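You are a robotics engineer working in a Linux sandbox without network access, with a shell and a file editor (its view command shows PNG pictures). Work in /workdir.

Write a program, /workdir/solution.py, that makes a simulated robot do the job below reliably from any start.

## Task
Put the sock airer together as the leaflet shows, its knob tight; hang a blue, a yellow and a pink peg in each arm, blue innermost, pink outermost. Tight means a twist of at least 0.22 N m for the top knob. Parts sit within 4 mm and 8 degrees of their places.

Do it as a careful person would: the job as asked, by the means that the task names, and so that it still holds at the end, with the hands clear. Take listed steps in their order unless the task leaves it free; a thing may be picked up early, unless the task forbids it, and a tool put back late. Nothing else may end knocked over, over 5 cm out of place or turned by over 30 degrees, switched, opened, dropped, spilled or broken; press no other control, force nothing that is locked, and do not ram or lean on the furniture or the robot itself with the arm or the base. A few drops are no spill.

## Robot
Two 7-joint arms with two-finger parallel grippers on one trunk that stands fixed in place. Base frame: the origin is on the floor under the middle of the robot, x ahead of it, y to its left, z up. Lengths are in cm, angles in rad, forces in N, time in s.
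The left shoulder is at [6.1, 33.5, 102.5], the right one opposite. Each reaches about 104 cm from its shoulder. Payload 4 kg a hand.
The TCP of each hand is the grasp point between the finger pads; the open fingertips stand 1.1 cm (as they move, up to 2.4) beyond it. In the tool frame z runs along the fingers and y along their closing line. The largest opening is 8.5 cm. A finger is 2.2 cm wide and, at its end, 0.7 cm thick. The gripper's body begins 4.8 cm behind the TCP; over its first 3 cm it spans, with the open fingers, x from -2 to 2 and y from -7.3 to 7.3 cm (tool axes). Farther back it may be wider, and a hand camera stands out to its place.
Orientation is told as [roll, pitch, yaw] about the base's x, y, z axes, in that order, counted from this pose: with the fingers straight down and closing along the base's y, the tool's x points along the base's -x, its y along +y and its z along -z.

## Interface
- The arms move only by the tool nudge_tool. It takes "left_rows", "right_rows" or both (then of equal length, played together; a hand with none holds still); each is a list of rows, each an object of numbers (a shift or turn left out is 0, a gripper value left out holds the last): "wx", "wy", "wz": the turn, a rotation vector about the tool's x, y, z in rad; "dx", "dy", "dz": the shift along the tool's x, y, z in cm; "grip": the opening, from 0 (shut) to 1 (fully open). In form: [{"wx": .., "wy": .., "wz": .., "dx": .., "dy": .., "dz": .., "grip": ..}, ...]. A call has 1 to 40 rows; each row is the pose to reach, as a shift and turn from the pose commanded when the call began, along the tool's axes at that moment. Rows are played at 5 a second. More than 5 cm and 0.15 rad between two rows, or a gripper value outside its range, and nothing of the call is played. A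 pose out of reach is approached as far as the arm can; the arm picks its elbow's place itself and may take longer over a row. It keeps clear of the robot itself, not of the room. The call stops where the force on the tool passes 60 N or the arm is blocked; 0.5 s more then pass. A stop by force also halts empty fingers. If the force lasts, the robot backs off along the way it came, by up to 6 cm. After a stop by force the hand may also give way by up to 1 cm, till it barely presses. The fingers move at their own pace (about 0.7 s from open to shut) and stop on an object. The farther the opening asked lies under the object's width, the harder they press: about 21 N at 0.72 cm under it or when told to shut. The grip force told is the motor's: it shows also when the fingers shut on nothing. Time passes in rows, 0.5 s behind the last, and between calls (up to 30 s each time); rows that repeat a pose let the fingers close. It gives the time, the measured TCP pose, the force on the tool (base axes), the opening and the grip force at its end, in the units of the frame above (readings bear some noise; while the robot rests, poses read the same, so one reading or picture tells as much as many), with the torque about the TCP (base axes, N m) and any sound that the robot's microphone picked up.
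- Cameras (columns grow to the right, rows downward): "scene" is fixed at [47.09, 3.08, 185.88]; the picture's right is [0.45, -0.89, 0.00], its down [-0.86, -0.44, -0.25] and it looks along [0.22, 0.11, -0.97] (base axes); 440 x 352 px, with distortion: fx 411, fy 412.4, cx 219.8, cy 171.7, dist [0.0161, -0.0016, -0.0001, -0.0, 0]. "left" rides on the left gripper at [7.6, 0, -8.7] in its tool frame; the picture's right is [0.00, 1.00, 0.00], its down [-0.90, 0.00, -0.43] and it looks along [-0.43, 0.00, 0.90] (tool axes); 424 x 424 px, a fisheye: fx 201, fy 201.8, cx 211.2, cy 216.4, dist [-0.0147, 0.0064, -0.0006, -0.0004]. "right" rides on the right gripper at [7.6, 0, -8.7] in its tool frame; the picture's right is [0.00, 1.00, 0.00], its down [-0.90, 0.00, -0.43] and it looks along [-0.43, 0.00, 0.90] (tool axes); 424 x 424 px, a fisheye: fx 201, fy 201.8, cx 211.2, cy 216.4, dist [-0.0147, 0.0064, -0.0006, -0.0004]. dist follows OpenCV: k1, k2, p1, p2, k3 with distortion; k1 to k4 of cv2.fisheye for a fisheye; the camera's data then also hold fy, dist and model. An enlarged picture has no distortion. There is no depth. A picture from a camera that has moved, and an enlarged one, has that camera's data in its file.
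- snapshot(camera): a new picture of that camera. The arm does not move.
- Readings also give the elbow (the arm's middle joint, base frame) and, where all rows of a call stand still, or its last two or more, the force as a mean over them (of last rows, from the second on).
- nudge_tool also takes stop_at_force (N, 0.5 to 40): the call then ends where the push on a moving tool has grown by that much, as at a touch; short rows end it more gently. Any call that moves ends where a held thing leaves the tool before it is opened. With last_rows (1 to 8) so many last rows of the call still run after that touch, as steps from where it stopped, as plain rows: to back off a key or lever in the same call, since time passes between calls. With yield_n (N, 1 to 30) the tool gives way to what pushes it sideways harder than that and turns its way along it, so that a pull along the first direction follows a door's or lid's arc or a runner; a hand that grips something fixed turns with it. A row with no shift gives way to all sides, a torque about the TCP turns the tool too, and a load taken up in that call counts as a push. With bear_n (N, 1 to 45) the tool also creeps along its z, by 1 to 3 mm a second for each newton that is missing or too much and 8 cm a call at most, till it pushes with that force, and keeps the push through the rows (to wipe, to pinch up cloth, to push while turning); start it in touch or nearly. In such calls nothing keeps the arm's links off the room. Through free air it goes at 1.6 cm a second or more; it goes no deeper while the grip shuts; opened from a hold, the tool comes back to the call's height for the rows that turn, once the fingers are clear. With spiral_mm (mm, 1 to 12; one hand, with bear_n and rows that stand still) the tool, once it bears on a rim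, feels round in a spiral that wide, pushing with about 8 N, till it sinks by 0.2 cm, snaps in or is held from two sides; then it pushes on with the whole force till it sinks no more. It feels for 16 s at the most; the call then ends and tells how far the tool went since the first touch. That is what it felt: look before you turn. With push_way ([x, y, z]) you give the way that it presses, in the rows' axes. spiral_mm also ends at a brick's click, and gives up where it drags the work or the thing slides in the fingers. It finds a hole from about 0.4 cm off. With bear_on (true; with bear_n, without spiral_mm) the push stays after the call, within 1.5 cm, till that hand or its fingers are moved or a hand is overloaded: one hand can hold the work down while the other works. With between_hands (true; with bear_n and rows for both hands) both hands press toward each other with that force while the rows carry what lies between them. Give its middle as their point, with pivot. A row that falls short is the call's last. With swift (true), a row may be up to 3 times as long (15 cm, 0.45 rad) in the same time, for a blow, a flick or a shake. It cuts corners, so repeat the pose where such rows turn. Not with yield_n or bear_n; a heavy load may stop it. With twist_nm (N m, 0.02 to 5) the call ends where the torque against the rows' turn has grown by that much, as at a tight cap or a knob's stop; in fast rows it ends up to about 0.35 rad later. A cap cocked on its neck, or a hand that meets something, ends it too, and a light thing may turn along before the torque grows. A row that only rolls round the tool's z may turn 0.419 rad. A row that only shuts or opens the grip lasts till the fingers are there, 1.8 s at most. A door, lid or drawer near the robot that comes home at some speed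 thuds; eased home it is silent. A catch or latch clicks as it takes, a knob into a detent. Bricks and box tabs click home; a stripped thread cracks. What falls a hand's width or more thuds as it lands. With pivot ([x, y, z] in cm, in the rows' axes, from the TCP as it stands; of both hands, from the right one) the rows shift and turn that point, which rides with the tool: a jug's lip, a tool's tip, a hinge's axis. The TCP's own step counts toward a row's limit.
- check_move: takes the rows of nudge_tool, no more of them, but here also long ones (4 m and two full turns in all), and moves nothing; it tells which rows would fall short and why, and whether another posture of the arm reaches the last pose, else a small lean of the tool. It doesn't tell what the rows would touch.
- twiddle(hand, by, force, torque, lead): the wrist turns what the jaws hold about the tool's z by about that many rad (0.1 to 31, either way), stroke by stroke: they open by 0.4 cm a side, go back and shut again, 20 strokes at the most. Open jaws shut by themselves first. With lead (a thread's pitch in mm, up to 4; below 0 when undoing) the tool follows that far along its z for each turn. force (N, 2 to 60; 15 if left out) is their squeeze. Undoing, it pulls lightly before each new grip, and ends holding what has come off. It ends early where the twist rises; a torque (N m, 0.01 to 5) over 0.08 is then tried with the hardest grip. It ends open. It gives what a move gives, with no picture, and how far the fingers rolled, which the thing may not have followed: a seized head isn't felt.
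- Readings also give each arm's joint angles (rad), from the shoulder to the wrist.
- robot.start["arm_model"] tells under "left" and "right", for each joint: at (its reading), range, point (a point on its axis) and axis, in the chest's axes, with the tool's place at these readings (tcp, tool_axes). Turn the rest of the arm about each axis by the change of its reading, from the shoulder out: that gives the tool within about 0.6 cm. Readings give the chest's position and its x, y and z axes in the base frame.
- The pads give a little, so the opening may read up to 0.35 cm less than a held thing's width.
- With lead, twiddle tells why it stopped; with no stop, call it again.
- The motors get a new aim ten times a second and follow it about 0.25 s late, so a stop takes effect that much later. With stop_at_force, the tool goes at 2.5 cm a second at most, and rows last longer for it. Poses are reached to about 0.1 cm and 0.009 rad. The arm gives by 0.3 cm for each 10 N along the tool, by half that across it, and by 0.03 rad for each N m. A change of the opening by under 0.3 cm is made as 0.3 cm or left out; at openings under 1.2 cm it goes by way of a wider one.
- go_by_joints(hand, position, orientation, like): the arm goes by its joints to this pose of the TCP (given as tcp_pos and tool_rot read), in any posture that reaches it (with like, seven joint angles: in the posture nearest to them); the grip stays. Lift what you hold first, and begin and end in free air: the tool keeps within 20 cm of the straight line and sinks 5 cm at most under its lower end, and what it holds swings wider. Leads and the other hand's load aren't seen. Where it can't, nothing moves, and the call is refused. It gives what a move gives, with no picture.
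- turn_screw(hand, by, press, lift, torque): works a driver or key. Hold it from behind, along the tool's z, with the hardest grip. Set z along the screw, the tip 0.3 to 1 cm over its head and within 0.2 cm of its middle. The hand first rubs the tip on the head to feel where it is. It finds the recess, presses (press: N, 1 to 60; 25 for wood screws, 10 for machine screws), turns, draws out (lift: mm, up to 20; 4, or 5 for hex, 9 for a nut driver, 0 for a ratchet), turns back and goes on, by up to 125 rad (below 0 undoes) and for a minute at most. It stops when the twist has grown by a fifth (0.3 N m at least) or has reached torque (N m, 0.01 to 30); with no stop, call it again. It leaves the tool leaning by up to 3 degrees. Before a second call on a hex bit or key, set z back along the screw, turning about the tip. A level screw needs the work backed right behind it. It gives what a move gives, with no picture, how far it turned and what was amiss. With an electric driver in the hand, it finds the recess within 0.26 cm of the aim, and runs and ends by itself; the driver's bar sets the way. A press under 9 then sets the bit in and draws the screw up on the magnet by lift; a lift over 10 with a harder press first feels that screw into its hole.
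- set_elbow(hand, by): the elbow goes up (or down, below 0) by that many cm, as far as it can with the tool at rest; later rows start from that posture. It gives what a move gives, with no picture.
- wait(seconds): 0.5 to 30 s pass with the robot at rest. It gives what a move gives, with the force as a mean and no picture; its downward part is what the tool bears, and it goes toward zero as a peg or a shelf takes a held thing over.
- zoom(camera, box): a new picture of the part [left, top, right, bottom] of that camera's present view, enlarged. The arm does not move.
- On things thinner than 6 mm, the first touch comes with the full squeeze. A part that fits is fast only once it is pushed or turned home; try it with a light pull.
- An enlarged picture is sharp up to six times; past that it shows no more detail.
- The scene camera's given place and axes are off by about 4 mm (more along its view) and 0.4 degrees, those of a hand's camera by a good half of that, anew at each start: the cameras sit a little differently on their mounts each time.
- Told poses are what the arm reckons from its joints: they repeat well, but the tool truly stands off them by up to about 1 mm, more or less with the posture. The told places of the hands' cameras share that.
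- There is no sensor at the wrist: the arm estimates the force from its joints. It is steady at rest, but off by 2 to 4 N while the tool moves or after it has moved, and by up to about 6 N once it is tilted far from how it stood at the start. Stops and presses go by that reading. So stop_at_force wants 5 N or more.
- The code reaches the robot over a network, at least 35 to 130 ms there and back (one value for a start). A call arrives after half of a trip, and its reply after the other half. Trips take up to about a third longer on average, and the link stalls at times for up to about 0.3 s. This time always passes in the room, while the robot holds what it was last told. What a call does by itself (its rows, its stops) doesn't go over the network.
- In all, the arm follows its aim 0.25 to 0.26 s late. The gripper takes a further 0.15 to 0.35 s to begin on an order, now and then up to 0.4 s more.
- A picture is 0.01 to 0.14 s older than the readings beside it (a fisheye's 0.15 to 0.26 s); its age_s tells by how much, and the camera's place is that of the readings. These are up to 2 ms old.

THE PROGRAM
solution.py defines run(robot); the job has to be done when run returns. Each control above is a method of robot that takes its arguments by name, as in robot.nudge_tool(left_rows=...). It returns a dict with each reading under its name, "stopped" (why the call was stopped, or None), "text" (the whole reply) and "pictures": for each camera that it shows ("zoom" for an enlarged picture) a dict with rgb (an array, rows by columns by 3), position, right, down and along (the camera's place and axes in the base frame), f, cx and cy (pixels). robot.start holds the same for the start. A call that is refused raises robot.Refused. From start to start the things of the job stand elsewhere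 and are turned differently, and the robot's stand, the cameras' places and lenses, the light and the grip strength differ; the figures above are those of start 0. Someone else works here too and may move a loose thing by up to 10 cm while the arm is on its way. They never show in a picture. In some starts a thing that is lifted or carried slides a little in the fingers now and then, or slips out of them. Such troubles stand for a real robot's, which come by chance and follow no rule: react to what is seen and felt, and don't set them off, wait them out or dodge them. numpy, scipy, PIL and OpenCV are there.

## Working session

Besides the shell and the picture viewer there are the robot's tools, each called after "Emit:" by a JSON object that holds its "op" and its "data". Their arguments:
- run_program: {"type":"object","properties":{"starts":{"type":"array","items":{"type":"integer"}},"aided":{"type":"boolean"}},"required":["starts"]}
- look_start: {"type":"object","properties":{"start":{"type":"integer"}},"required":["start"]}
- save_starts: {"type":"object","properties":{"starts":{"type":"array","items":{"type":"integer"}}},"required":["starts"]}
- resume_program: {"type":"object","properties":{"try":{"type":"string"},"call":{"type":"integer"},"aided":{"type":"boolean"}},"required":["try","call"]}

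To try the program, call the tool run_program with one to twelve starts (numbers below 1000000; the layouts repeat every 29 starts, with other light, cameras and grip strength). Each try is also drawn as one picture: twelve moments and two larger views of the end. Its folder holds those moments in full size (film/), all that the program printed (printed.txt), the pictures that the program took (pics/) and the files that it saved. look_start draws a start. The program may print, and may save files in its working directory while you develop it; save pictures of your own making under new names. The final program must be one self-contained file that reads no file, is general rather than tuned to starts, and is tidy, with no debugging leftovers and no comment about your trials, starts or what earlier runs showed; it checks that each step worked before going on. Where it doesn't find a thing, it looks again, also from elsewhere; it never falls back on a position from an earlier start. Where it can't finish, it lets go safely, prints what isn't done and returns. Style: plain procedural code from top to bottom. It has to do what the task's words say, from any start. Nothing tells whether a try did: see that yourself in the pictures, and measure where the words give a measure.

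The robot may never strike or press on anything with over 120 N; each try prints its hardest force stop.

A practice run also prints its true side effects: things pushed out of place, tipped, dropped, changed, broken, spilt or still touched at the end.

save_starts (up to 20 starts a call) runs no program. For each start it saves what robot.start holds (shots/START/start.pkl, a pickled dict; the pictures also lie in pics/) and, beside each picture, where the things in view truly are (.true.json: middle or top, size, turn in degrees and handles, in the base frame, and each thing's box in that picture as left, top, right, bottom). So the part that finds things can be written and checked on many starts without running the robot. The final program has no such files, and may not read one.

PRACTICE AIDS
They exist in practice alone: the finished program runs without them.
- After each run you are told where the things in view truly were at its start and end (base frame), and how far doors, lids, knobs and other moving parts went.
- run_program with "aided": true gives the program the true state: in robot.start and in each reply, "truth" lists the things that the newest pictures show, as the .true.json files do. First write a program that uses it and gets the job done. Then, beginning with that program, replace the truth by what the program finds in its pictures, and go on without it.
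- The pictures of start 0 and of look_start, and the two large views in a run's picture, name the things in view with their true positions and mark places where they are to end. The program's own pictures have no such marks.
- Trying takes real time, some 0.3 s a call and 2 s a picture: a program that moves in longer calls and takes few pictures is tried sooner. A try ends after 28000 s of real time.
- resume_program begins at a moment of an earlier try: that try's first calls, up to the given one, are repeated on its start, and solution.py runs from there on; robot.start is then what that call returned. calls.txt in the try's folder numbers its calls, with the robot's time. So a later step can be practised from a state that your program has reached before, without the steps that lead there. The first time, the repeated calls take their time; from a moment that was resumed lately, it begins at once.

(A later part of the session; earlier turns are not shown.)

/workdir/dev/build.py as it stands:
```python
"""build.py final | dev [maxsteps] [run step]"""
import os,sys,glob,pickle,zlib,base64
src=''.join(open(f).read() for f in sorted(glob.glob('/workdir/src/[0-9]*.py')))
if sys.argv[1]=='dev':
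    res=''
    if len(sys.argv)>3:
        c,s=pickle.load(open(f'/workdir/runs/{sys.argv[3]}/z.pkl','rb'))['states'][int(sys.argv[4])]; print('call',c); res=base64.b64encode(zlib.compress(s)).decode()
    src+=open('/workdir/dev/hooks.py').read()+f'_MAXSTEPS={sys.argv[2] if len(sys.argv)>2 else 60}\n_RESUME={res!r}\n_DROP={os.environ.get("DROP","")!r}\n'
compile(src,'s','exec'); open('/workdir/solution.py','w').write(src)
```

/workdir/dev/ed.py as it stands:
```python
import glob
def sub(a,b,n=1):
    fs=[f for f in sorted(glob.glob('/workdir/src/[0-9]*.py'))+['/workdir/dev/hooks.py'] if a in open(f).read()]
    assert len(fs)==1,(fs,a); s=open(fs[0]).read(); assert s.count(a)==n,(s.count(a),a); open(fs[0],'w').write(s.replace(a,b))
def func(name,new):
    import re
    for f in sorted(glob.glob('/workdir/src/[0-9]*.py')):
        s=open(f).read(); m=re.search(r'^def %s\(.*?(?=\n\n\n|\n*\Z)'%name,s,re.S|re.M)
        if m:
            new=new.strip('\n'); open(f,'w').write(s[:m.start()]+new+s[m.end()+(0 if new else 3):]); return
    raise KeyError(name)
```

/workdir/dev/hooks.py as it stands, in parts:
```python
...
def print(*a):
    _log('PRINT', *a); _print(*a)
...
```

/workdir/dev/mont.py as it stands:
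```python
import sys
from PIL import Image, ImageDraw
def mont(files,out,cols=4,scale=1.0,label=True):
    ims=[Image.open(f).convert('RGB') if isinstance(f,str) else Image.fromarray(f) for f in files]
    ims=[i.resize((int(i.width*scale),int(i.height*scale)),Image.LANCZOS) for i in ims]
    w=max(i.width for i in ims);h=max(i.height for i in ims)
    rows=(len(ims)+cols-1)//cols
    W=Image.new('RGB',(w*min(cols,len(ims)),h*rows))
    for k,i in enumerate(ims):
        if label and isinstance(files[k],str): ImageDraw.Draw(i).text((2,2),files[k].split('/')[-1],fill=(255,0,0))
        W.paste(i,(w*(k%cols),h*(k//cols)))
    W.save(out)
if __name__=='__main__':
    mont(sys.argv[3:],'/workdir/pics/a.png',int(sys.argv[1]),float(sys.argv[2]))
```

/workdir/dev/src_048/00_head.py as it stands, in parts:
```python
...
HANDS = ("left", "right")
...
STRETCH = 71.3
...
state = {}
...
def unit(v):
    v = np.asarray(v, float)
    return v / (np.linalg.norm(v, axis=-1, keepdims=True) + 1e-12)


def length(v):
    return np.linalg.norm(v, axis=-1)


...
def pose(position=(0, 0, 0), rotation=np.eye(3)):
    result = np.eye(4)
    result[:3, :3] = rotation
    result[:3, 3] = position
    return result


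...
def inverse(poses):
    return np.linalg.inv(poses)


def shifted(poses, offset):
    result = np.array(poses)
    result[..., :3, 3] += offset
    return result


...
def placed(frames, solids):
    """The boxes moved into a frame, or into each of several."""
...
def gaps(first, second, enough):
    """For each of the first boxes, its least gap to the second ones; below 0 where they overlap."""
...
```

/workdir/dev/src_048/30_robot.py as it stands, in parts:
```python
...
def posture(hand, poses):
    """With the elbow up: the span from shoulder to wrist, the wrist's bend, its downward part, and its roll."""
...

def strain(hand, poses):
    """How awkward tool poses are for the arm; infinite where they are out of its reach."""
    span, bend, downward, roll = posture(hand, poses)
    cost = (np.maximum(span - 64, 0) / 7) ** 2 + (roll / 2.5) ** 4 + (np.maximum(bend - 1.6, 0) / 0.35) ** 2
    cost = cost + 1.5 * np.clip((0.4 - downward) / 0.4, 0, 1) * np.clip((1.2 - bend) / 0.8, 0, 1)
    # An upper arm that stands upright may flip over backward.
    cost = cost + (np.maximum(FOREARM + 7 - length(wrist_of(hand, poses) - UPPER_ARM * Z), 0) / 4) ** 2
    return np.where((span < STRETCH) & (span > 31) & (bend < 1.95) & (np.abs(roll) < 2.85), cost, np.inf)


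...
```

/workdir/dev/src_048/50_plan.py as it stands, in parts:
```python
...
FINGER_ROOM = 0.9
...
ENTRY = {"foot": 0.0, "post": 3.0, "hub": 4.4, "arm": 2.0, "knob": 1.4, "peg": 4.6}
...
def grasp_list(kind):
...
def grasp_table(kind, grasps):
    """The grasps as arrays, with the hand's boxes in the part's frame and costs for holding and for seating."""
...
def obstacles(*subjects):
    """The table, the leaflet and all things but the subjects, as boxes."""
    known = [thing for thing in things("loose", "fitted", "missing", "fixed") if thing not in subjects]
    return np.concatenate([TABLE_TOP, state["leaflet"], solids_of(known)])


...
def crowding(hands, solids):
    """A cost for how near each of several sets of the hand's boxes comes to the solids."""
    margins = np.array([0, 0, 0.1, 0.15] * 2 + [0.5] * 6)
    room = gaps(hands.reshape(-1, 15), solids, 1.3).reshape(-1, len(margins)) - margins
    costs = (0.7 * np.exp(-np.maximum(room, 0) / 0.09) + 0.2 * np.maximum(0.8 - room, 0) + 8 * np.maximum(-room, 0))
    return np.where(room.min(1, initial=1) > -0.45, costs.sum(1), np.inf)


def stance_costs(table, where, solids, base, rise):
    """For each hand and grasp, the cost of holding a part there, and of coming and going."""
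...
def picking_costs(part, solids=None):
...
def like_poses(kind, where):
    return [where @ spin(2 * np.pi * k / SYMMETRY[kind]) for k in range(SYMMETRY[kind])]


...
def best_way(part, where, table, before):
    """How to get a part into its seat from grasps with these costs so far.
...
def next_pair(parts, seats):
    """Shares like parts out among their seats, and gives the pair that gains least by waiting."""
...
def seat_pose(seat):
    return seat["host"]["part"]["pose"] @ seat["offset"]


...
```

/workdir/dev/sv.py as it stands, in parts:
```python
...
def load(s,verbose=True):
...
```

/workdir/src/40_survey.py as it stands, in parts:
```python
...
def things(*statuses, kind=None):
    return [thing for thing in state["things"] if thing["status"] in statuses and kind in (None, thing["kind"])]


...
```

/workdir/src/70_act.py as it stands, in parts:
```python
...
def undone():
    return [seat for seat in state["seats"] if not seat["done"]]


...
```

View /workdir/pics/a.png

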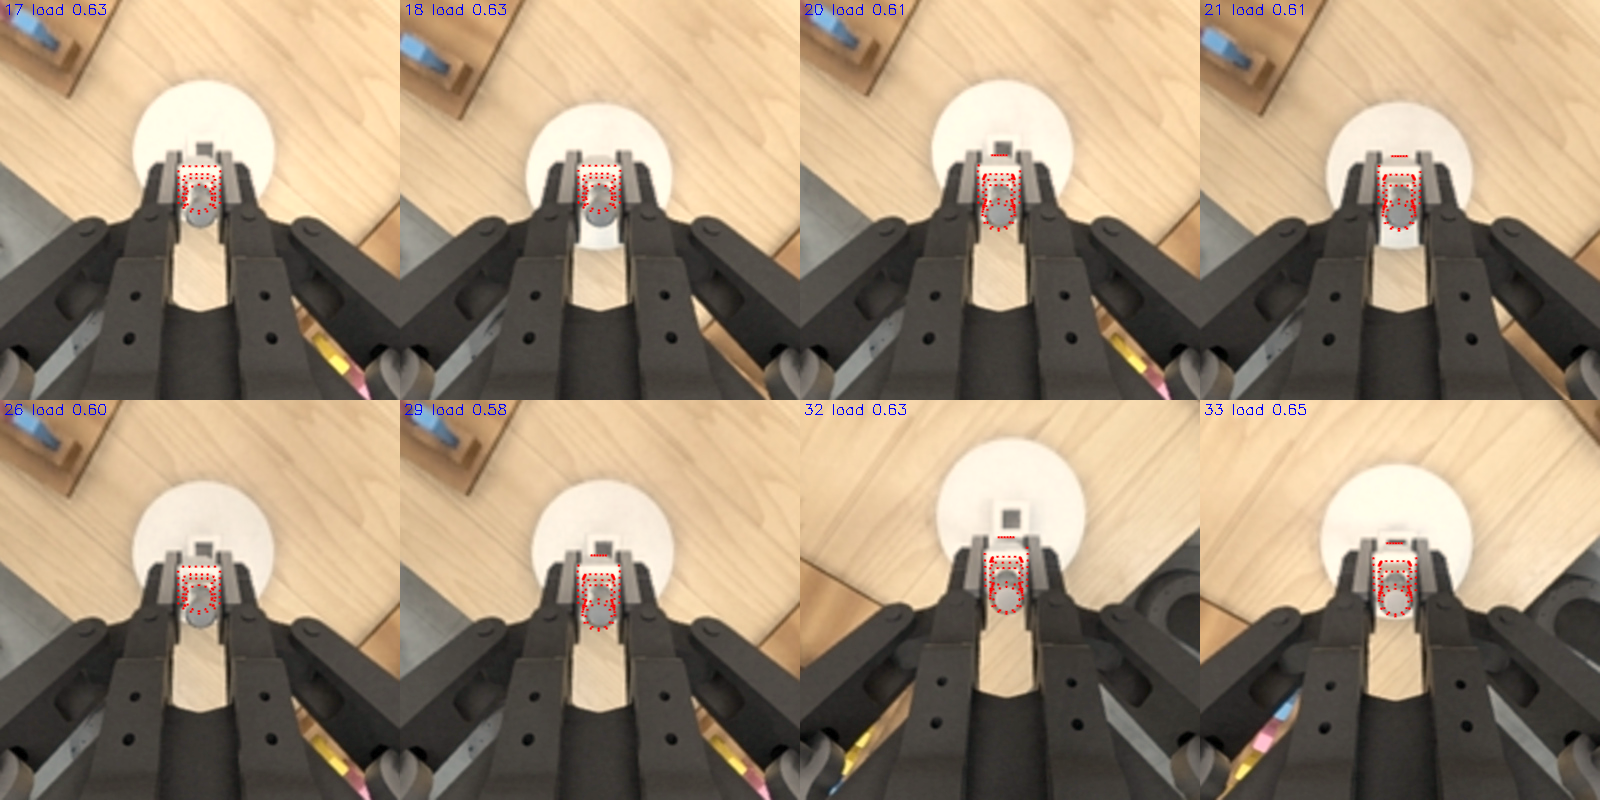

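```bash
cd /workdir; sed -n 1,104p src/50_plan.py; for d in runs/037* runs/048*; do echo -n "${d:5} "; awk '/STEP 1 post/{p=1} /STEP . hub/{p=0} p' $d/log.txt | awk '/way post/{n++; if(n==1){sub(/.*cost/,"");w=$0}} /load/{if(!e)e=$6" "$7} END{print n-1, e, w}' | tr -s ' '; done
```

```text
# ---------------------------------------------------------------- choosing grasps

FINGER_ROOM = 0.9
HOVER = pose((0, 0, -6))
CAMERA = np.array([7.6, 0, -8.7, 1])
HANDOVER_COST, PUT_DOWN_COST = 4.0, 25.0
# How many like positions a part has in its seat, and how far above the seat it first meets its host.
SYMMETRY = {"foot": 1, "post": 4, "hub": 4, "arm": 1, "knob": 12, "peg": 2}
ENTRY = {"foot": 0.0, "post": 3.0, "hub": 4.4, "arm": 2.0, "knob": 1.4, "peg": 4.6}


def fan(site, closing, inward, width, depths, most_lean, cost=0.0, room=FINGER_ROOM):
    """Grasps that lean about the closing line; the fingers pass the site by depth in the inward direction."""
    grasps = []
    for lean, depth, side in itertools.product(np.arange(-most_lean, most_lean + 1, 15) * DEG, depths, (1, -1)):
        along = turn(lean * closing) @ inward
        tip = site + inward * (depth - 0.45 - 0.65 * abs(np.sin(lean))) + 0.45 * along
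        rotation = np.c_[side * np.cross(closing, along), side * closing, along]
        grasps.append((pose(tip - fingertip(width) * along, rotation), width, width + room, cost))
    return grasps


def skewed(site, closing, inward, width, depth, most_lean, skews):
    """Fans that are rolled or yawed off the faces by pairs of angles; the part turns to fit as the fingers shut."""
    fans = []
    for (roll, yaw), side in itertools.product(skews, (1, -1)):
        skew = turn(side * roll * np.cross(closing, inward)) @ turn(side * yaw * inward)
        fans.append(fan(site, skew @ closing, skew @ inward, width, [depth], most_lean,
                        1.5 + 4 * (roll + abs(yaw)), 1.1 + roll + 2 * abs(yaw)))
    return fans


def grasp_list(kind):
    sideways = [(X, Y), (X, -Y), (Y, X), (Y, -X)]
    if kind == "foot":
        fans = [fan(3.7 * Z, closing, -Z, 3.2, [1.2], 45) for closing in (X, Y)]
    elif kind == "post":
        fans = [fan(12.5 * Z, closing, -Z, 1.6, [1.3], 30) for closing in (X, Y)]
        fans += [fan(z * Z, *way, 1.6, [0.65, 1.3], 60) for way in sideways for z in (3, 7.5, 11.5)]
        for way, z in itertools.product(sideways, (2, 11.5)):
            fans += skewed(z * Z, *way, 1.6, 0.4, 45, [(0.3, 0), (0, 0.3), (0, 0.6), (0.3, 0.6), (0.3, -0.6)])
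    elif kind == "hub":
        fans = [fan(aside * np.cross(closing, Z), closing, inward, 5.6, [0.2, 0.8], 60, abs(aside))
                for closing in (X, Y) for inward in (Z, -Z) for aside in (-1.6, 0, 1.6)]
        fans += [fan(0 * Z, *way, 5.6, [-0.8], 30, 1.0) for way in sideways]
        for closing, inward in itertools.product((X, Y), (Z, -Z)):
            fans += skewed(0 * Z, closing, inward, 5.6, 0.3, 60, [(0.15, 0), (0, 0.3), (0.15, 0.4), (0.15, -0.4)])
    elif kind == "knob":
        fans = [fan(0.8 * Z, turn(Z * angle * DEG) @ X, inward, 4.05, [0.55], 75)
                for angle in range(15, 180, 30) for inward in (Z, -Z)]
        fans += [fan(1.1 * Z, Z, turn(Z * angle * DEG) @ X, 2.2, [0.7], 0, 1.0) for angle in range(0, 360, 15)]
    elif kind == "peg":
        fans = [fan(-0.7 * Z, Y, -Z, 1.4, [0.45], 60), fan(-0.7 * Z, X, -Z, 2.0, [0.15, 0.45], 60, 0.5)]
        for closing, inward in sideways:
            fans.append(fan(-0.6 * Z, closing, inward, closing @ (2.0, 1.4, 0), [0.5], 60, 0.7))
            shank = closing @ (1.4, 0.9, 0)
            fans.append(fan(-4.4 * Z, closing, inward, shank, [0.35, 0.6], 60, 0.5))
            fans.append(fan(-3 * Z, Z, inward, 6.0, [0.35], 60, 2.0, 1.2))
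            fans += skewed(-3 * Z, Z, inward, 6.0, 0.3, 67.5, [(0, 0.2), (0, 0.45)])
            fans += skewed(-5.3 * Z, closing, inward, shank, 0.3, 67.5, [(0.2, 0), (0, 0.25), (0, 0.55)])
            fans += skewed(-2.7 * Z, closing, inward, shank, 0.2, 45, [(0.2, 0), (0.4, 0), (0, 0.35)])
    else:
        fans = [fan(x * X, Y, inward, 2.2, [0.25, 0.6, 1.1], 75)
                for x in (-5.2, -4.4, -3.4, 0, 3.4, 5.6) for inward in (Z, -Z)]
        fans += [fan(x * X, Y, inward, 2.2, [0.2, 0.5], 30, 0.7, 0.5) for x in range(-6, 7) for inward in (Z, -Z)]
        fans += [fan(x * X, Z, inward, 0.8, [-0.2, 0.3, 0.9], 60) for x in (-3.9, 0, 3.4, 6) for inward in (Y, -Y)]
        fans += [fan(TENON * X - 1.5 * Z, *way, 1.0, [0.45], 45, 1.0) for way in sideways + [(X, Z), (Y, Z)]]
        for skew, x, side in itertools.product((-0.6, -0.3, 0.3, 0.6), (-5.8, -4.6, 0, 5.6), (1, -1)):
            _, across, up = turn(X * skew).T
            fans.append(fan(x * X, across, side * up, 2.2, [0.6], 30, 6 * abs(skew), 1.1))
            fans.append(fan(x * X, up, side * across, 0.8, [0.4], 30, 6 * abs(skew), 1.8))
            fans.append(fan(x * X, turn(Z * skew) @ Y, side * Z, 2.2, [0.25], 45, 8 * abs(skew), 1 + 3 * abs(skew)))
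    return sum(fans, [])


def grasp_table(kind, grasps):
    """The grasps as arrays, with the hand's boxes in the part's frame and costs for holding and for seating."""
    poses, widths, openings, costs = map(np.array, zip(*grasps))
    solids = SHAPES[kind]["solids"]
    hands = np.array([placed(where, hand_solids(opening, width)) for where, width, opening, _ in grasps])
    pad = np.array([(x, 0, -z) for x in np.linspace(-0.95, 0.95, 8) for z in np.arange(0.05, 3, 0.1)])
    points = np.array([apply(where, pad + fingertip(width) * Z) for where, width in zip(poses, widths)])
    local = np.einsum("bak,gpbk->gpba", solids[:, 6:].reshape(-1, 3, 3), points[:, :, None] - solids[:, :3])
    contact = 6.6 * (np.abs(local) < solids[:, 3:6]).all(3).any(2).mean(1)
    palm = gaps(hands[:, 8], solids, 1.0)
    holding = np.where(palm > 0.2, costs + (1.1 / (contact + 0.1)) ** 2, np.inf)

    lean = np.arccos(np.clip(-poses[:, 2, 2], -1, 1))
    spot = TENON * X * (kind == "arm")
    lever = length((points[:, 95] - spot)[:, :2])
    camera = (poses @ CAMERA)[:, :2] - spot[:2]
    # The camera should see the end that goes in; an arm's tenon shows from its own side only.
    blindness = np.clip(1 + camera[:, 0] / 6, 0, 1) * 2 if kind == "arm" else np.clip(1 - length(camera) / 7.5, 0, 1)
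    seating = (lean / (55 * DEG)) ** 2 + (lever / 2.5) ** 2 + (1.8 if kind == "peg" else 1.2) * blindness
    by_the_shank = (kind == "peg") & (points[:, 95, 2] < -2)
    return {"poses": poses, "widths": widths, "openings": openings, "hands": hands, "holding": holding,
            "seating": np.where((lean < 80 * DEG) & ~by_the_shank, seating, np.inf)}


def obstacles(*subjects):
    """The table, the leaflet and all things but the subjects, as boxes."""
    known = [thing for thing in things("loose", "fitted", "missing", "fixed") if thing not in subjects]
    return np.concatenate([TABLE_TOP, state["leaflet"], solids_of(known)])

037_start123 1 q0.71 e12.4 1.1 g6 at [ 0. -0.51 13.71] z [ 0. 0.26 -0.97] y [1. 0. 0.] hold 0.1
037_start126 1 q0.71 e12.3 0.8 g6 at [ 0. -0.51 13.71] z [ 0. 0.26 -0.97] y [1. 0. 0.] hold 0.1
037_start132 1 q0.63 e9.9 1.2 g6 at [ 0. -0.51 13.71] z [ 0. 0.26 -0.97] y [1. 0. 0.] hold 0.1
037_start133 12 q0.45 e1.8 1.6 g94 at [ 0. -0.69 13.19] z [ 0. 0.5 -0.87] y [1. 0. 0.] hold 0.1
037_start134 1 q0.74 e13.6 0.9 g6 at [ 0. -0.51 13.71] z [ 0. 0.26 -0.97] y [1. 0. 0.] hold 0.1
037_start136 2 q0.66 e10.3 1.8 g58 at [ 0. -0.69 9.19] z [ 0. 0.5 -0.87] y [1. 0. 0.] hold 0.1
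037_start139 1 q0.70 e12.0 0.8 g6 at [ 0. -0.51 13.71] z [ 0. 0.26 -0.97] y [1. 0. 0.] hold 0.1
037_start140 1 q0.72 e12.7 1.2 g6 at [ 0. -0.51 13.71] z [ 0. 0.26 -0.97] y [1. 0. 0.] hold 0.1
037_start141 1 q0.76 e14.1 1.2 g6 at [ 0. -0.51 13.71] z [ 0. 0.26 -0.97] y [1. 0. 0.] hold 0.1
037_start210 1 q0.70 e11.6 1.1 g6 at [ 0. -0.51 13.71] z [ 0. 0.26 -0.97] y [1. 0. 0.] hold 0.1
037_start235 1 q0.64 e6.9 1.4 g57 at [ 0. -1.34 9.19] z [ 0. 0.5 -0.87] y [-1. -0. -0.] hold 0.1
037_start237 1 q0.68 e11.0 1.0 g6 at [ 0. -0.51 13.71] z [ 0. 0.26 -0.97] y [1. 0. 0.] hold 0.1
048_start300 1 q0.63 e9.5 0.8 g6 at [ 0. -0.51 13.71] z [ 0. 0.26 -0.97] y [1. 0. 0.] hold 0.1
048_start301 1 q0.69 e12.1 1.4 g6 at [ 0. -0.51 13.71] z [ 0. 0.26 -0.97] y [1. 0. 0.] hold 0.1
048_start302 2 q0.72 e13.0 1.9 g188 at [0. 1.82 8.48] z [ 0. -0.87 -0.5 ] y [1. 0. 0.] hold 0.2
048_start303 1 q0.65 e10.6 1.6 g6 at [ 0. -0.51 13.71] z [ 0. 0.26 -0.97] y [1. 0. 0.] hold 0.1
048_start304 1 q0.32 e-0.0 2.6 g58 at [ 0. -0.69 9.19] z [ 0. 0.5 -0.87] y [1. 0. 0.] hold 0.1
048_start305 1 q0.57 e8.1 1.8 g58 at [ 0. -0.69 9.19] z [ 0. 0.5 -0.87] y [1. 0. 0.] hold 0.1
048_start306 1 q0.68 e11.1 1.2 g6 at [ 0. -0.51 13.71] z [ 0. 0.26 -0.97] y [1. 0. 0.] hold 0.1
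048_start307 12 q0.70 e7.2 1.6 g94 at [ 0. -0.69 13.19] z [ 0. 0.5 -0.87] y [1. 0. 0.] hold 0.1
048_start308 -1 
048_start309 1 q0.69 e11.7 0.1 g4 at [ 0. 0. 13.6] z [ 0. 0. -1.] y [1. 0. 0.] hold 0.1
048_start310 -1 
048_start311 1 q0.68 e11.4 0.9 g6 at [ 0. -0.51 13.71] z [ 0. 0.26 -0.97] y [1. 0. 0.] hold 0.1
```

```bash
cd /workdir && cat > /tmp/e.py <<'EOF'
import sys; sys.path.insert(0,'dev')
from ed import *
sub('''    by_the_shank = (kind''','''    # A post that is seen end on doesn't show how it leans.
    seating += 3 * (kind == "post") * (length(camera) < 3)
    by_the_shank = (kind''')
EOF
python /tmp/e.py; cat > dev/q4.py <<'EOF'
"""steps with repeated tries"""
import glob,re,sys
for pre in sys.argv[1:]:
  for d in sorted(glob.glob('/workdir/runs/%s*'%pre)):
    for st in re.split(r'(?=^ *\d+ +\d+ STEP)',open(d+'/log.txt').read(),flags=re.M)[1:]:
        ways=[l for l in st.split('\n') if ' way ' in l and ' g0 ' in l and 'HANDOVER' not in l]
        ho=sum(' g0 ' in l and 'HANDOVER' in l for l in st.split('\n'))
        if len(ways)>2 or ho>1: print(d[-12:],st.split()[0],'tries',len(ways),'handovers',ho,re.sub(' +',' ',ways[0].split('way')[1]) if ways else '')
EOF
python dev/q4.py 037 048; python dev/build.py dev
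```

```text
037_start123 159 tries 9 handovers 0  arm right cost 3.6 g0 at [-3.43 0.27 1.9 ] z [-0.49 -0.14 -0.86] y [-0. 0.99 -0.16] hold 0.6
037_start123 616 tries 2 handovers 2  blue peg left cost 2.0 g0 at [-0.9 0. 1.94] z [ 0.53 0. -0.85] y [ 0. -1. -0.] hold 3.4
037_start133 54 tries 4 handovers 0  post left cost 1.4 g0 at [-0. -0.71 13.14] z [ 0. 0.5 -0.87] y [1. 0. 0.] hold 0.1
037_start134 148 tries 1 handovers 2  arm right cost 4.8 g0 at [-3.83 -0.04 1.64] z [-0.24 0.01 -0.97] y [0. 1. 0.01] hold 0.3
037_start136 426 tries 3 handovers 0  blue peg left cost 0.8 g0 at [-1.12 0.01 1.46] z [ 0.5 0. -0.86] y [0. 1. 0.] hold 0.6
037_start210 441 tries 2 handovers 2  blue peg left cost 2.0 g0 at [-0.93 0. 1.87] z [ 0.54 0. -0.84] y [ 0. -1. -0.] hold 2.4
037_start235 209 tries 1 handovers 2  arm right cost 2.5 g0 at [-5.17 0.01 2.14] z [ 0.01 -0. -1. ] y [ 0. 1. -0.] hold 0.6
037_start235 764 tries 3 handovers 0  pink peg right cost 1.1 g0 at [-0.53 0.02 1.44] z [ 0.26 0. -0.97] y [-0. 1. 0.] hold 0.3
048_start300 157 tries 0 handovers 9 
048_start300 427 tries 3 handovers 1  arm right cost 6.4 g0 at [-4.74 -0.19 1.85] z [-0.2 0.09 -0.98] y [-0. 1. 0.09] hold 0.3
048_start304 515 tries 9 handovers 0  blue peg left cost 1.0 g0 at [-1.21 -0.01 1.4 ] z [ 0.51 -0. -0.86] y [-0. 1. -0.] hold 0.6
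048_start304 706 tries 3 handovers 0  blue peg left cost 2.4 g0 at [-0.03 2.09 1.29] z [-0. -0.87 -0.49] y [ 1. -0. -0.01] hold 6.5
048_start305 218 tries 1 handovers 2  arm left cost 1.9 g0 at [-4.38 0.01 1.38] z [ 0.5 -0. -0.86] y [ 0. 1. -0.] hold 0.3
048_start307 54 tries 9 handovers 0  post left cost 1.8 g0 at [ 0. -0.63 13.14] z [-0. 0.57 -0.82] y [ 1. 0. -0.] hold 0.1
048_start308 267 tries 1 handovers 8  arm right cost 2.7 g0 at [-4.68 -0.11 2.1 ] z [-0.22 0.03 -0.98] y [-0. 1. 0.03] hold 0.6
048_start309 265 tries 1 handovers 2  arm left cost 2.0 g0 at [-4.51 -0.02 1.43] z [ 0.49 0.01 -0.87] y [0. 1. 0.01] hold 0.3
048_start309 617 tries 5 handovers 0  yellow peg left cost 0.4 g0 at [ 0. -0. 1.3] z [-0. 0. -1.] y [0. 1. 0.] hold 0.2
048_start310 184 tries 3 handovers 0  arm left cost 2.6 g0 at [-4.71 -0.07 1.99] z [-0.23 0.02 -0.97] y [0. 1. 0.02] hold 0.4
048_start310 757 tries 1 handovers 7  pink peg right cost 3.1 g0 at [1.68 0.01 0.85] z [-0.87 0. -0.5 ] y [-0. -1. -0.] hold 0.5
048_start311 328 tries 9 handovers 0  hub left cost 1.4 g0 at [0.79 0.15 1.94] z [-0.52 -0. -0.85] y [-0. 1. -0.] hold 0.2
048_start311 726 tries 5 handovers 1  arm left cost 5.7 g0 at [-1.53 0.01 1.37] z [-0.96 0. -0.27] y [0. 1. 0.] hold 1.0
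048_start311 833 tries 1 handovers 7  arm right cost 5.6 g0 at [-4.72 0. 1.3 ] z [ 0.7 -0.01 -0.72] y [-0. -1. 0.01] hold 0.3
```

```bash
cd /workdir; sed -n 118,297p src/50_plan.py; dev/lg 048_start300 157 339 150 | grep " way "; dev/lg 048_start308 267 460 150 | grep " way \|STEP"; dev/lg 048_start310 757 900 150 | grep " way \|STEP"
```

```text
def crowding(hands, solids):
    """A cost for how near each of several sets of the hand's boxes comes to the solids."""
    margins = np.array([0, 0, 0.1, 0.15] * 2 + [0.5] * 6)
    room = gaps(hands.reshape(-1, 15), solids, 1.3).reshape(-1, len(margins)) - margins
    costs = (0.7 * np.exp(-np.maximum(room, 0) / 0.09) + 0.2 * np.maximum(0.8 - room, 0) + 8 * np.maximum(-room, 0))
    return np.where(room.min(1, initial=1) > -0.45, costs.sum(1), np.inf)


def stance_costs(table, where, solids, base, rise):
    """For each hand and grasp, the cost of holding a part there, and of coming and going."""
    poses = where @ table["poses"]
    costs = np.array([base + strain(hand, poses) + 0.2 * strain(hand, shifted(poses, Z * rise))
                      + 0.1 * strain(hand, poses @ pose(-3 * Z)) for hand in HANDS])
    open_ones = np.isfinite(costs).any(0)
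    costs[:, open_ones] += crowding(table["hands"][open_ones], placed(inverse(where), solids))
    return costs


def failures(poses):
    """A cost for tool poses near those that have been tried in vain."""
    return 4.0 * sum(np.abs((poses - one) * (2, 2, 2, 1)).max((-1, -2)) < 1 for one in state["tried"])


def picking_costs(part, solids=None):
    table, solids = state["grasps"][part["kind"]], obstacles(part) if solids is None else solids
    poses = part["pose"] @ table["poses"]
    lean = np.arccos(np.clip(-poses[:, 2, 2], -1, 1))
    base = table["holding"] + failures(poses) + (lean / (70 * DEG)) ** 2
    if not part["standing"]:
        base += 3 * hidden((poses @ CAMERA)[:, :3], apply(part["pose"], SHAPES[part["kind"]]["middle"]), solids)
    return stance_costs(table, part["pose"], solids, np.where(lean < 85 * DEG, base, np.inf), 3)


def like_poses(kind, where):
    return [where @ spin(2 * np.pi * k / SYMMETRY[kind]) for k in range(SYMMETRY[kind])]


def seating_costs(part, where, table):
    """For each like position in the seat, each hand and each grasp, the cost of putting the part in."""
    return np.array([stance_costs(table, one, obstacles(part), table["seating"], ENTRY[part["kind"]] + 1.5)
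                     for one in like_poses(part["kind"], where)])


def meeting_poses(kind):
    """Poses over the table in which a part might pass from hand to hand."""
    spots = apply(bench_frame(), [(x, 12, 0) for x in range(-36, 37, 12)])
    spots = sorted(spots, key=lambda spot: max(length(spot - SHOULDER[hand]) for hand in HANDS))[:3]
    turns = Rotation.random(250, random_state=0).as_matrix()
    return np.array([pose(spot + Z * height - rotation @ SHAPES[kind]["middle"], rotation)
                     for spot in spots for height in (20, 30) for rotation in turns])


def meeting_strain(hand, meetings, grasp):
    """The strain of holding the part at each meeting, with the wrist on its own side and well up."""
    poses = meetings @ grasp
    wrists = wrist_of(hand, poses) + SHOULDER[hand]
    aside = SIDE[hand] * np.cross(unit(meetings[:, :3, 3] * (1, 1, 0)), wrists)[:, 2]
    cost = strain(hand, poses) + 0.2 * strain(hand, poses @ HOVER) + 0.3 * (1 + poses[:, 2, 2]) ** 2
    return np.where((aside > 8) & (wrists[:, 2] > 88), cost + failures(poses) + 0.01 * (poses[:, 2, 3] - 90), np.inf)


def best_handover(part, giver, table, before, after):
    """The cheapest way to pass a part on: its cost, the giver's and taker's grasps, and the meeting pose.

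    before holds the costs so far for the giver's grasps in table, after those to come for the taker's.
    """
    taking, meetings, solids = state["grasps"][part["kind"]], meeting_poses(part["kind"]), obstacles(part)
    after = after + taking["holding"] + HANDOVER_COST
    takers = np.argsort(after)[:min(np.isfinite(after).sum(), 120)]
    strains = np.array([meeting_strain(OTHER[giver], meetings, grasp) for grasp in taking["poses"][takers]])
    best = np.inf, None, None, None
    for given in np.argsort(before):
        if before[given] + after.min() + 0.5 >= best[0]:
            break
        costs = before[given] + after[takers] + crowding(taking["hands"][takers], grown(table["hands"][given], 0.6))
        fitting = np.nonzero(costs < best[0])[0]
        costs = costs[fitting, None] + strains[fitting] + meeting_strain(giver, meetings, table["poses"][given])
        for row, meeting in zip(*np.unravel_index(np.argsort(costs, None)[:200], costs.shape)):
            if costs[row, meeting] >= best[0]:
                break
            taken = takers[fitting[row]]
            if clearance(placed(meetings[meeting], np.r_[table["hands"][given], taking["hands"][taken]]), solids) > 3:
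                best = costs[row, meeting], given, taken, meetings[meeting]
    return best


def passing_costs(part, giver, after):
    """For a spread of the giver's grasps, the rough cost of passing the part on and having it seated."""
    table = state["grasps"][part["kind"]]
    takers = np.argsort(after + table["holding"])[:25]
    costs = np.full(len(table["poses"]), np.inf)
    firm = np.nonzero(table["holding"] < 1.5)[0]
    for given in np.random.default_rng(0).permutation(firm)[:250]:
        nearness = crowding(table["hands"][takers], grown(table["hands"][given], 0.8))
        costs[given] = HANDOVER_COST + 1.5 + np.min((after + table["holding"])[takers] + nearness)
    return costs


def best_way(part, where, table, before):
    """How to get a part into its seat from grasps with these costs so far.

    It goes straight into one of its like positions, or to a meeting with the other hand, or else is put down first.
    """
    totals = before + seating_costs(part, where, table)
    position, side, grasp = np.unravel_index(totals.argmin(), totals.shape)
    best = {"cost": totals.min(), "hand": HANDS[side], "grasp": grasp, "position": position, "meeting": None}
    if part["kind"] == "foot" or best["cost"] <= before.min() + HANDOVER_COST + 1.5:
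        return best
    if best["cost"] > before.min() + PUT_DOWN_COST:
        side, grasp = np.unravel_index(before.argmin(), before.shape)
        best.update(cost=before.min() + PUT_DOWN_COST, hand=HANDS[side], grasp=grasp, position=None)
    after = seating_costs(part, where, state["grasps"][part["kind"]]).min(0)
    for passes, (side, hand) in itertools.product((1, 2), enumerate(HANDS)):
        if before[side].min() + passes * (HANDOVER_COST + 1) + after[(side + passes) % 2].min() < best["cost"]:
            onward = after[1 - side] if passes == 1 else passing_costs(part, OTHER[hand], after[side])
            cost, grasp, taken, meeting = best_handover(part, hand, table, before[side], onward)
            if cost < best["cost"]:
                best.update(cost=cost, hand=hand, grasp=grasp, position=None, meeting=meeting, taken=taken)
    return best


def cheapest_pairing(costs):
    """The least sum of costs[..., part, seat] that gives each part a seat, and the seats in that order."""
    parts, seats = costs.shape[-2:]
    orders = np.array(list(itertools.permutations(range(seats), parts)))
    sums = costs[..., np.arange(parts), orders].sum(-1)
    return sums.min(-1), orders[sums.argmin(-1)]


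def pair_costs(picking, seating):
    """The cost for each part and seat; where no one grasp serves both, that of a handover."""
    straight = (picking[:, None] + seating[..., None, :, :, :]).min((-1, -2))
    passed = picking.min((1, 2))[:, None] + seating.min((-1, -2))[..., None, :] + HANDOVER_COST + 2
    return np.minimum(np.minimum(straight, passed), 99)


def next_pair(parts, seats):
    """Shares like parts out among their seats, and gives the pair that gains least by waiting."""
    kind, homes = parts[0]["kind"], [seat_pose(seat) for seat in seats]
    seating = np.array([seating_costs(parts[0], home, state["grasps"][kind]).min(0) for home in homes])
    in_the_end = np.r_[obstacles(*parts), placed(homes, SHAPES[kind]["solids"])]
    now, later = (pair_costs(np.array([picking_costs(part, solids) for part in parts]), seating)
                  for solids in (None, in_the_end))
    order = cheapest_pairing(now)[1]
    first = (now - 0.8 * later)[np.arange(len(parts)), order].argmin()
    return parts[first], seats[order[first]]


def building_site(foot):
    """A free place for the foot, well on the table, from which the hands reach the knob and all slots best."""
    table, solids = state["grasps"]["peg"], obstacles(foot)[1:]
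    picking = np.array([picking_costs(peg) for peg in things("loose", "missing") if peg["colour"] == "pink"])
    upright = np.nonzero(np.isfinite(table["seating"]) & (table["widths"] == 1.4) & (table["holding"] < 0.7))[0]
    slots = np.array([like_poses("peg", spin(k * np.pi / 2) @ pose((13.2, 0, 20.1))) for k in range(4)])
    on_arms = np.array([[spin(k * np.pi / 2) @ facing((2.8, 0, 23), np.pi, lean * DEG) for lean in (-30, 0, 30)]
                        for k in range(4)])
    sites = [(-0.5, foot["pose"])]
    for x, y in itertools.product(range(-8, 9, 2), range(3, 16, 2)):
        spot = bench_frame() @ pose((x, y, TABLE - BOARD))
        path = steps(foot["pose"], pose(spot[:3, 3], foot["pose"][:3, :3]), 2)
        room = clearance(placed(path, SHAPES["foot"]["solids"]), solids)
        if room > 0.7:
            sites += [(0.5 / room, spot @ spin(yaw * DEG)) for yaw in range(0, 90, 15)]

    def cost(site):
        extra, where = site
        aside = apply(inverse(bench_frame()), where[:3, 3])[0]
        poses = shifted((where @ slots)[:, :, None] @ table["poses"][upright], 6 * Z)
        seating = np.stack([strain(hand, poses).min(1) + table["seating"][upright] for hand in HANDS], 1)
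        top = where[:3, 3] + 25 * Z
        turning = min(strain(hand, facing(top, heading_of(hand, top))) for hand in HANDS)
        pegging = cheapest_pairing(pair_costs(picking[..., upright], seating))[0]
        arming = np.min([strain(hand, where @ on_arms) for hand in HANDS], (0, 2), initial=6).sum()
        return extra + min(turning, 50) + 0.4 * pegging + 0.25 * arming + (aside / 6) ** 2 + 7 * exposure(poses).mean()

    return min(sites, key=cost)[1]


 157 282 way arm left cost 3.4 g90 at [-5.7 0. 2.23] z [0.26 0. -0.97] y [0. 1. 0.] hold 0.9
 161 294 way arm right cost 4.2 g102 at [-4.7 0. 2.23] z [-0.26 0. -0.97] y [0. 1. 0.] hold 0.9
 176 326 way arm right cost 13.6 HANDOVER g0 at [-4.83 0.07 2.09] z [-0.22 -0.02 -0.97] y [0. 1. -0.02] hold 0.5
 194 362 way arm left cost 8.0 HANDOVER g0 at [5.5 -1.71 0.01] z [0.27 0.96 -0.] y [0. 0. 1.] hold 0.1
 212 394 way arm right cost 13.6 HANDOVER g0 at [-4.73 -0.03 1.94] z [-0.21 0.02 -0.98] y [0. 1. 0.02] hold 0.4
 229 426 way arm left cost 8.0 HANDOVER g0 at [5.52 -1.57 0.01] z [0.25 0.97 -0.] y [0. 0. 1.] hold 0.1
 247 457 way arm right cost 13.7 HANDOVER g0 at [-4.74 -0.03 1.85] z [-0.19 0.02 -0.98] y [-0. 1. 0.02] hold 0.4
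 264 490 way arm left cost 8.0 HANDOVER g0 at [5.56 -1.42 0.] z [0.25 0.97 -0.] y [0. 0. 1.] hold 0.1
 282 521 way arm right cost 13.6 HANDOVER g0 at [-4.75 -0.01 1.92] z [-0.2 0.01 -0.98] y [0. 1. 0.01] hold 0.4
 299 553 way arm left cost 8.0 HANDOVER g0 at [5.47 -1.62 0.] z [0.26 0.97 -0.] y [0. 0. 1.] hold 0.1
 317 584 way arm right cost 13.6 HANDOVER g0 at [-4.79 -0.02 1.91] z [-0.21 0.01 -0.98] y [0. 1. 0.01] hold 0.4
 267 454 STEP 7 arm 1 real 1210 cpu 203
 267 454 way arm right cost 5.2 g102 at [-4.7 0. 2.23] z [-0.26 0. -0.97] y [0. 1. 0.] hold 0.9
 277 471 way arm right cost 13.5 HANDOVER g0 at [-4.79 0.08 2.14] z [-0.23 -0.03 -0.97] y [-0. 1. -0.03] hold 0.6
 295 506 way arm left cost 7.9 HANDOVER g0 at [5.48 -1.58 -0.01] z [0.26 0.97 -0.] y [-0. 0. 1.] hold 0.1
 313 537 way arm right cost 13.5 HANDOVER g0 at [-4.81 -0. 1.88] z [-0.21 -0. -0.98] y [0. 1. -0.01] hold 0.4
 330 569 way arm left cost 7.9 HANDOVER g0 at [5.47 -1.6 -0.01] z [0.25 0.97 0.] y [-0. -0. 1.] hold 0.1
 348 599 way arm right cost 13.5 HANDOVER g0 at [-4.77 0. 1.85] z [-0.22 -0.01 -0.98] y [-0. 1. -0.01] hold 0.4
 365 630 way arm left cost 7.9 HANDOVER g0 at [5.52 -1.69 0.] z [0.27 0.96 -0.] y [0. 0. 1.] hold 0.1
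 383 661 way arm right cost 13.5 HANDOVER g0 at [-4.77 -0.03 2.09] z [-0.23 0.01 -0.97] y [-0. 1. 0.01] hold 0.5
 400 692 way arm left cost 7.9 HANDOVER g0 at [5.46 -1.7 0.] z [0.27 0.96 -0.01] y [0. 0. 1.] hold 0.1
 418 722 way arm right cost 2.7 g0 at [-4.68 -0.11 2.1] z [-0.22 0.03 -0.98] y [-0. 1. 0.03] hold 0.6
 433 744 STEP 8 knob 1 real 1709 cpu 231
 433 744 way knob right cost 2.4 g254 at [0.12 0.44 2.57] z [-0.07 -0.25 -0.97] y [-0.97 0.26 0.] hold 0.1
 445 764 way knob right cost 1.5 g0 at [0.13 0.43 2.6] z [-0.07 -0.25 -0.97] y [-0.97 0.26 -0.] hold 0.1
 757 1399 STEP 21 pink peg 1 real 2833 cpu 230
 757 1399 way pink peg left cost 11.3 HANDOVER g592 at [-0.43 2.13 -5.04] z [0.2 -0.97 -0.13] y [0.98 0.2 0.] hold 2.9
 761 1406 way pink peg left cost 12.1 HANDOVER g612 at [-0.06 2.18 -5.05] z [0.03 -0.99 -0.13] y [0.97 0. 0.25] hold 3.1
 774 1423 way pink peg left cost 8.1 HANDOVER g0 at [0.01 2.45 -5.03] z [-0. -0.99 -0.15] y [1. -0. -0.] hold 2.0
 793 1462 way pink peg right cost 14.3 HANDOVER g0 at [1.67 0. 0.81] z [-0.86 0. -0.51] y [0. -1. -0.] hold 0.5
 812 1499 way pink peg left cost 8.1 HANDOVER g0 at [-1.86 0.02 -3.45] z [0.86 0. -0.5] y [0. 1. 0.] hold 0.2
 830 1531 way pink peg right cost 14.3 HANDOVER g0 at [1.64 0.01 0.85] z [-0.86 0. -0.51] y [0. -1. -0.] hold 0.5
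 846 1562 way pink peg left cost 8.1 HANDOVER g0 at [-1.85 -0.01 -3.47] z [0.87 0. -0.5] y [-0. 1. 0.] hold 0.2
 864 1594 way pink peg right cost 14.3 HANDOVER g0 at [1.6 0.01 0.87] z [-0.86 -0. -0.51] y [0. -1. -0.] hold 0.5
 882 1626 way pink peg left cost 8.1 HANDOVER g0 at [-1.79 -0.02 -3.44] z [0.87 0. -0.49] y [-0. 1. 0.] hold 0.2
 900 1659 way pink peg right cost 3.1 g0 at [1.68 0.01 0.85] z [-0.87 0. -0.5] y [-0. -1. -0.] hold 0.5
```

```bash
cd /workdir && cat > /tmp/e.py <<'EOF'
import sys; sys.path.insert(0,'dev')
from ed import *
sub('''def strain(hand, poses):
    """How awkward tool poses are for the arm; infinite where they are out of its reach."""''','''def strain(hand, poses, spare=0.0):
    """How awkward tool poses are for the arm; infinite where it can't reach them with that angle to spare."""''')
sub('''    return np.where((span < STRETCH) & (span > 31) & (bend < 1.95) & (np.abs(roll) < 2.85), cost, np.inf)''',
'''    within = (span < STRETCH) & (span > 31) & (bend + spare < 1.95) & (np.abs(roll) + spare < 2.85)
    return np.where(within, cost, np.inf)''')
sub('''def stance_costs(table, where, solids, base, rise):''','''def stance_costs(table, where, solids, base, rise, spare=0.0):''')
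sub('''    costs = np.array([base + strain(hand, poses) + 0.2 * strain(hand, shifted(poses, Z * rise))
                      + 0.1 * strain(hand, poses @ pose(-3 * Z)) for hand in HANDS])
''','''    stances = np.array([poses, shifted(poses, Z * rise), poses @ pose(-3 * Z)])
    costs = np.array([base + np.dot((1, 0.2, 0.1), strain(hand, stances, spare)) for hand in HANDS])
''')
func('seating_costs','''
def seating_costs(part, where, table):
    """For each like position in the seat, each hand and each grasp, the cost of putting the part in.

    Grasps come out a little off, so those that are yet to be made have to leave the wrist some room.
    """
    rise, spare = ENTRY[part["kind"]] + 1.5, 0.08 if len(table["poses"]) > 1 else 0.0
    return np.array([stance_costs(table, one, obstacles(part), table["seating"], rise, spare)
                     for one in like_poses(part["kind"], where)])
''')
EOF
python /tmp/e.py; cd dev; cat > s6.py <<'EOF'
from lib import *
G={k: grasp_table(k, grasp_list(k)) for k in ('arm','peg')}
for run,call_,name,zz in (('048_start300',157,'arm',None),('048_start308',267,'arm',None),('048_start310',757,'pink peg',(-.866,0,-.5))):
    z=pickle.load(open(f'/workdir/runs/{run}/z.pkl','rb')); state.update(pickle.loads(dict(z['states'])[call_])); state['grasps']=G
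    seats=[s for s in undone() if s['name']==name]; parts=[t for t in things('loose') if t['name']==name]
    part,seat=next_pair(parts,seats); T=G[part['kind']]
    g=102 if zz is None else np.argmin(length(T['poses'][:,:3,2]-zz)+length(T['poses'][:,:3,3]-(1.67,0,.83))+T['poses'][:,1,1])
    for s in seats:
        for W in like_poses(part['kind'],seat_pose(s)): print(run,np.array(posture('right',W@T['poses'][g])),np.array(posture('right',shifted(W@T['poses'][g],Z*(ENTRY[part['kind']]+1.5)))))
    w=best_way(part,seat_pose(seat),T,picking_costs(part)); print('  now',w['hand'],w['cost'],w['grasp'],w['meeting'] is not None)
EOF
OMP_NUM_THREADS=1 python s6.py
```

```text
048_start300 [85.079  2.032  0.886 -2.487] [85.966  2.071  0.868 -2.479]
048_start300 [67.93   1.238  0.925  0.782] [69.037  1.334  0.953  0.763]
048_start300 [70.088  1.384  0.96  -1.033] [71.171  1.491  0.975 -1.011]
  now left 3.3560619368861797 90 False
048_start308 [69.966  1.363  0.956 -0.957] [71.049  1.469  0.973 -0.935]
  now right 5.150924860594355 102 False
048_start310 [70.49   1.433  0.483  1.521] [71.269  1.499  0.497  1.635]
048_start310 [91.358  2.194  0.462 -1.419] [91.953  2.231  0.422 -1.498]
  now left 11.318530434504302 592 True
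```

```bash
cd /workdir && cp dev/src_048/30_robot.py src/30_robot.py && cp dev/src_048/50_plan.py src/50_plan.py && cat > /tmp/e.py <<'EOF'
import sys; sys.path.insert(0,'dev')
from ed import *
sub('''    by_the_shank = (kind''','''    # A post that is seen end on doesn't show how it leans.
    seating += 3 * (kind == "post") * (length(camera) < 3)
    by_the_shank = (kind''')
EOF
python /tmp/e.py; cd dev; cat > s6.py <<'EOF'
from lib import *
G={k: grasp_table(k, grasp_list(k)) for k in ('arm','peg')}
def gp(p,z,y): z=unit(np.array(z,float)); x=unit(np.cross(y,z)); return pose(p,np.c_[x,np.cross(z,x),z])
for run,call_,name,w,gs in (('048_start308',267,'arm',2.2,[gp((-4.79,.08,2.14),(-.23,-.03,-.97),(0,1,-.03)),gp((-4.77,-.03,2.09),(-.23,.01,-.97),(0,1,.01)),gp((-4.68,-.11,2.1),(-.22,.03,-.98),(0,1,.03))]),
   ('048_start310',757,'pink peg',1.4,[gp((1.67,0,.81),(-.86,0,-.51),(0,-1,0)),gp((1.6,0,.87),(-.86,0,-.51),(0,-1,0)),gp((1.68,0.01,.85),(-.87,0,-.5),(0,-1,0))])):
    z=pickle.load(open(f'/workdir/runs/{run}/z.pkl','rb')); state.update(pickle.loads(dict(z['states'])[call_])); state['grasps']=G
    seats=[s for s in undone() if s['name']==name]; parts=[t for t in things('loose') if t['name']==name]
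    part,seat=next_pair(parts,seats)
    for g in gs:
        T=grasp_table(part['kind'],[(g,w,w+FINGER_ROOM,0.)]); S=placed(inverse(seat_pose(seat)),obstacles(part))
        print(run,T['seating'],T['holding'],seating_costs(part,seat_pose(seat),T).ravel(),crowding(T['hands'],S),gaps(T['hands'][0],S,1.3))
EOF
OMP_NUM_THREADS=1 python s6.py; grep -n "^def gaps" -A24 ../src/00_head.py
```

```text
048_start308 [0.995] [0.6] [2.722   inf] [0.653] [0.119 0.418 0.852 1.3   0.219 0.519 0.969 1.3   1.3   1.3   1.3   1.3   1.3   1.3  ]
048_start308 [1.009] [0.536] [2.605   inf] [0.747] [0.152 0.452 0.902 1.3   0.119 0.419 0.863 1.3   1.3   1.3   1.3   1.3   1.3   1.3  ]
048_start308 [1.03] [0.536] [2.484 2.746] [0.704] [0.206 0.506 0.956 1.3   0.106 0.406 0.841 1.3   1.3   1.3   1.3   1.3   1.3   1.3  ]
048_start310 [1.164] [0.482] [inf inf inf inf] [0.747] [0.294 0.189 0.719 1.3   0.294 0.189 0.719 1.3   1.3   1.3   1.3   1.3   1.3   1.3  ]
048_start310 [1.164] [0.517] [inf inf inf inf] [0.564] [0.354 0.249 0.779 1.3   0.354 0.249 0.779 1.3   1.3   1.3   1.3   1.3   1.3   1.3  ]
048_start310 [1.195] [0.536] [  inf 3.118   inf   inf] [0.568] [0.357 0.246 0.774 1.3   0.357 0.246 0.774 1.3   1.3   1.3   1.3   1.3   1.3   1.3  ]
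130:def gaps(first, second, enough):
131-    """For each of the first boxes, its least gap to the second ones; below 0 where they overlap."""
132-    if len(first) > 2000:
133-        return np.concatenate([gaps(some, second, enough) for some in np.array_split(first, len(first) // 1000)])
134-    offsets = first[None, :, :3] - second[:, None, :3]
135-    local = offsets @ second[:, 6:].reshape(-1, 3, 3).transpose(0, 2, 1)
136-    rough = length(np.maximum(np.abs(local) - second[:, None, 3:6], 0)) - length(first[:, 3:6])
137-    j, i = np.nonzero(rough < enough)
138-    a, b = first[i, 6:].reshape(-1, 3, 3), second[j, 6:].reshape(-1, 3, 3)
139-    axes = np.concatenate([a, b, unit(np.cross(a[:, :, None], b[:, None]).reshape(-1, 9, 3))], 1)
140-    spaces = np.abs(axes @ offsets[j, i, :, None])
141-    spaces -= np.abs(axes @ a.transpose(0, 2, 1)) @ first[i, 3:6, None]
142-    spaces -= np.abs(axes @ b.transpose(0, 2, 1)) @ second[j, 3:6, None]
143-    result = np.full(len(first), float(enough))
144-    np.minimum.at(result, i, np.where(length(axes) > 0.5, spaces[..., 0], -np.inf).max(1))
145-    return result
146-
147-
148-def clearance(first, second, enough=4.0):
149-    return gaps(first, second, enough).min(initial=enough)
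150-
151-
152-def hidden(points, eye, solids):
153-    """Which of the points have a box between them and the eye."""
154-    if not len(solids) or not len(points):
```

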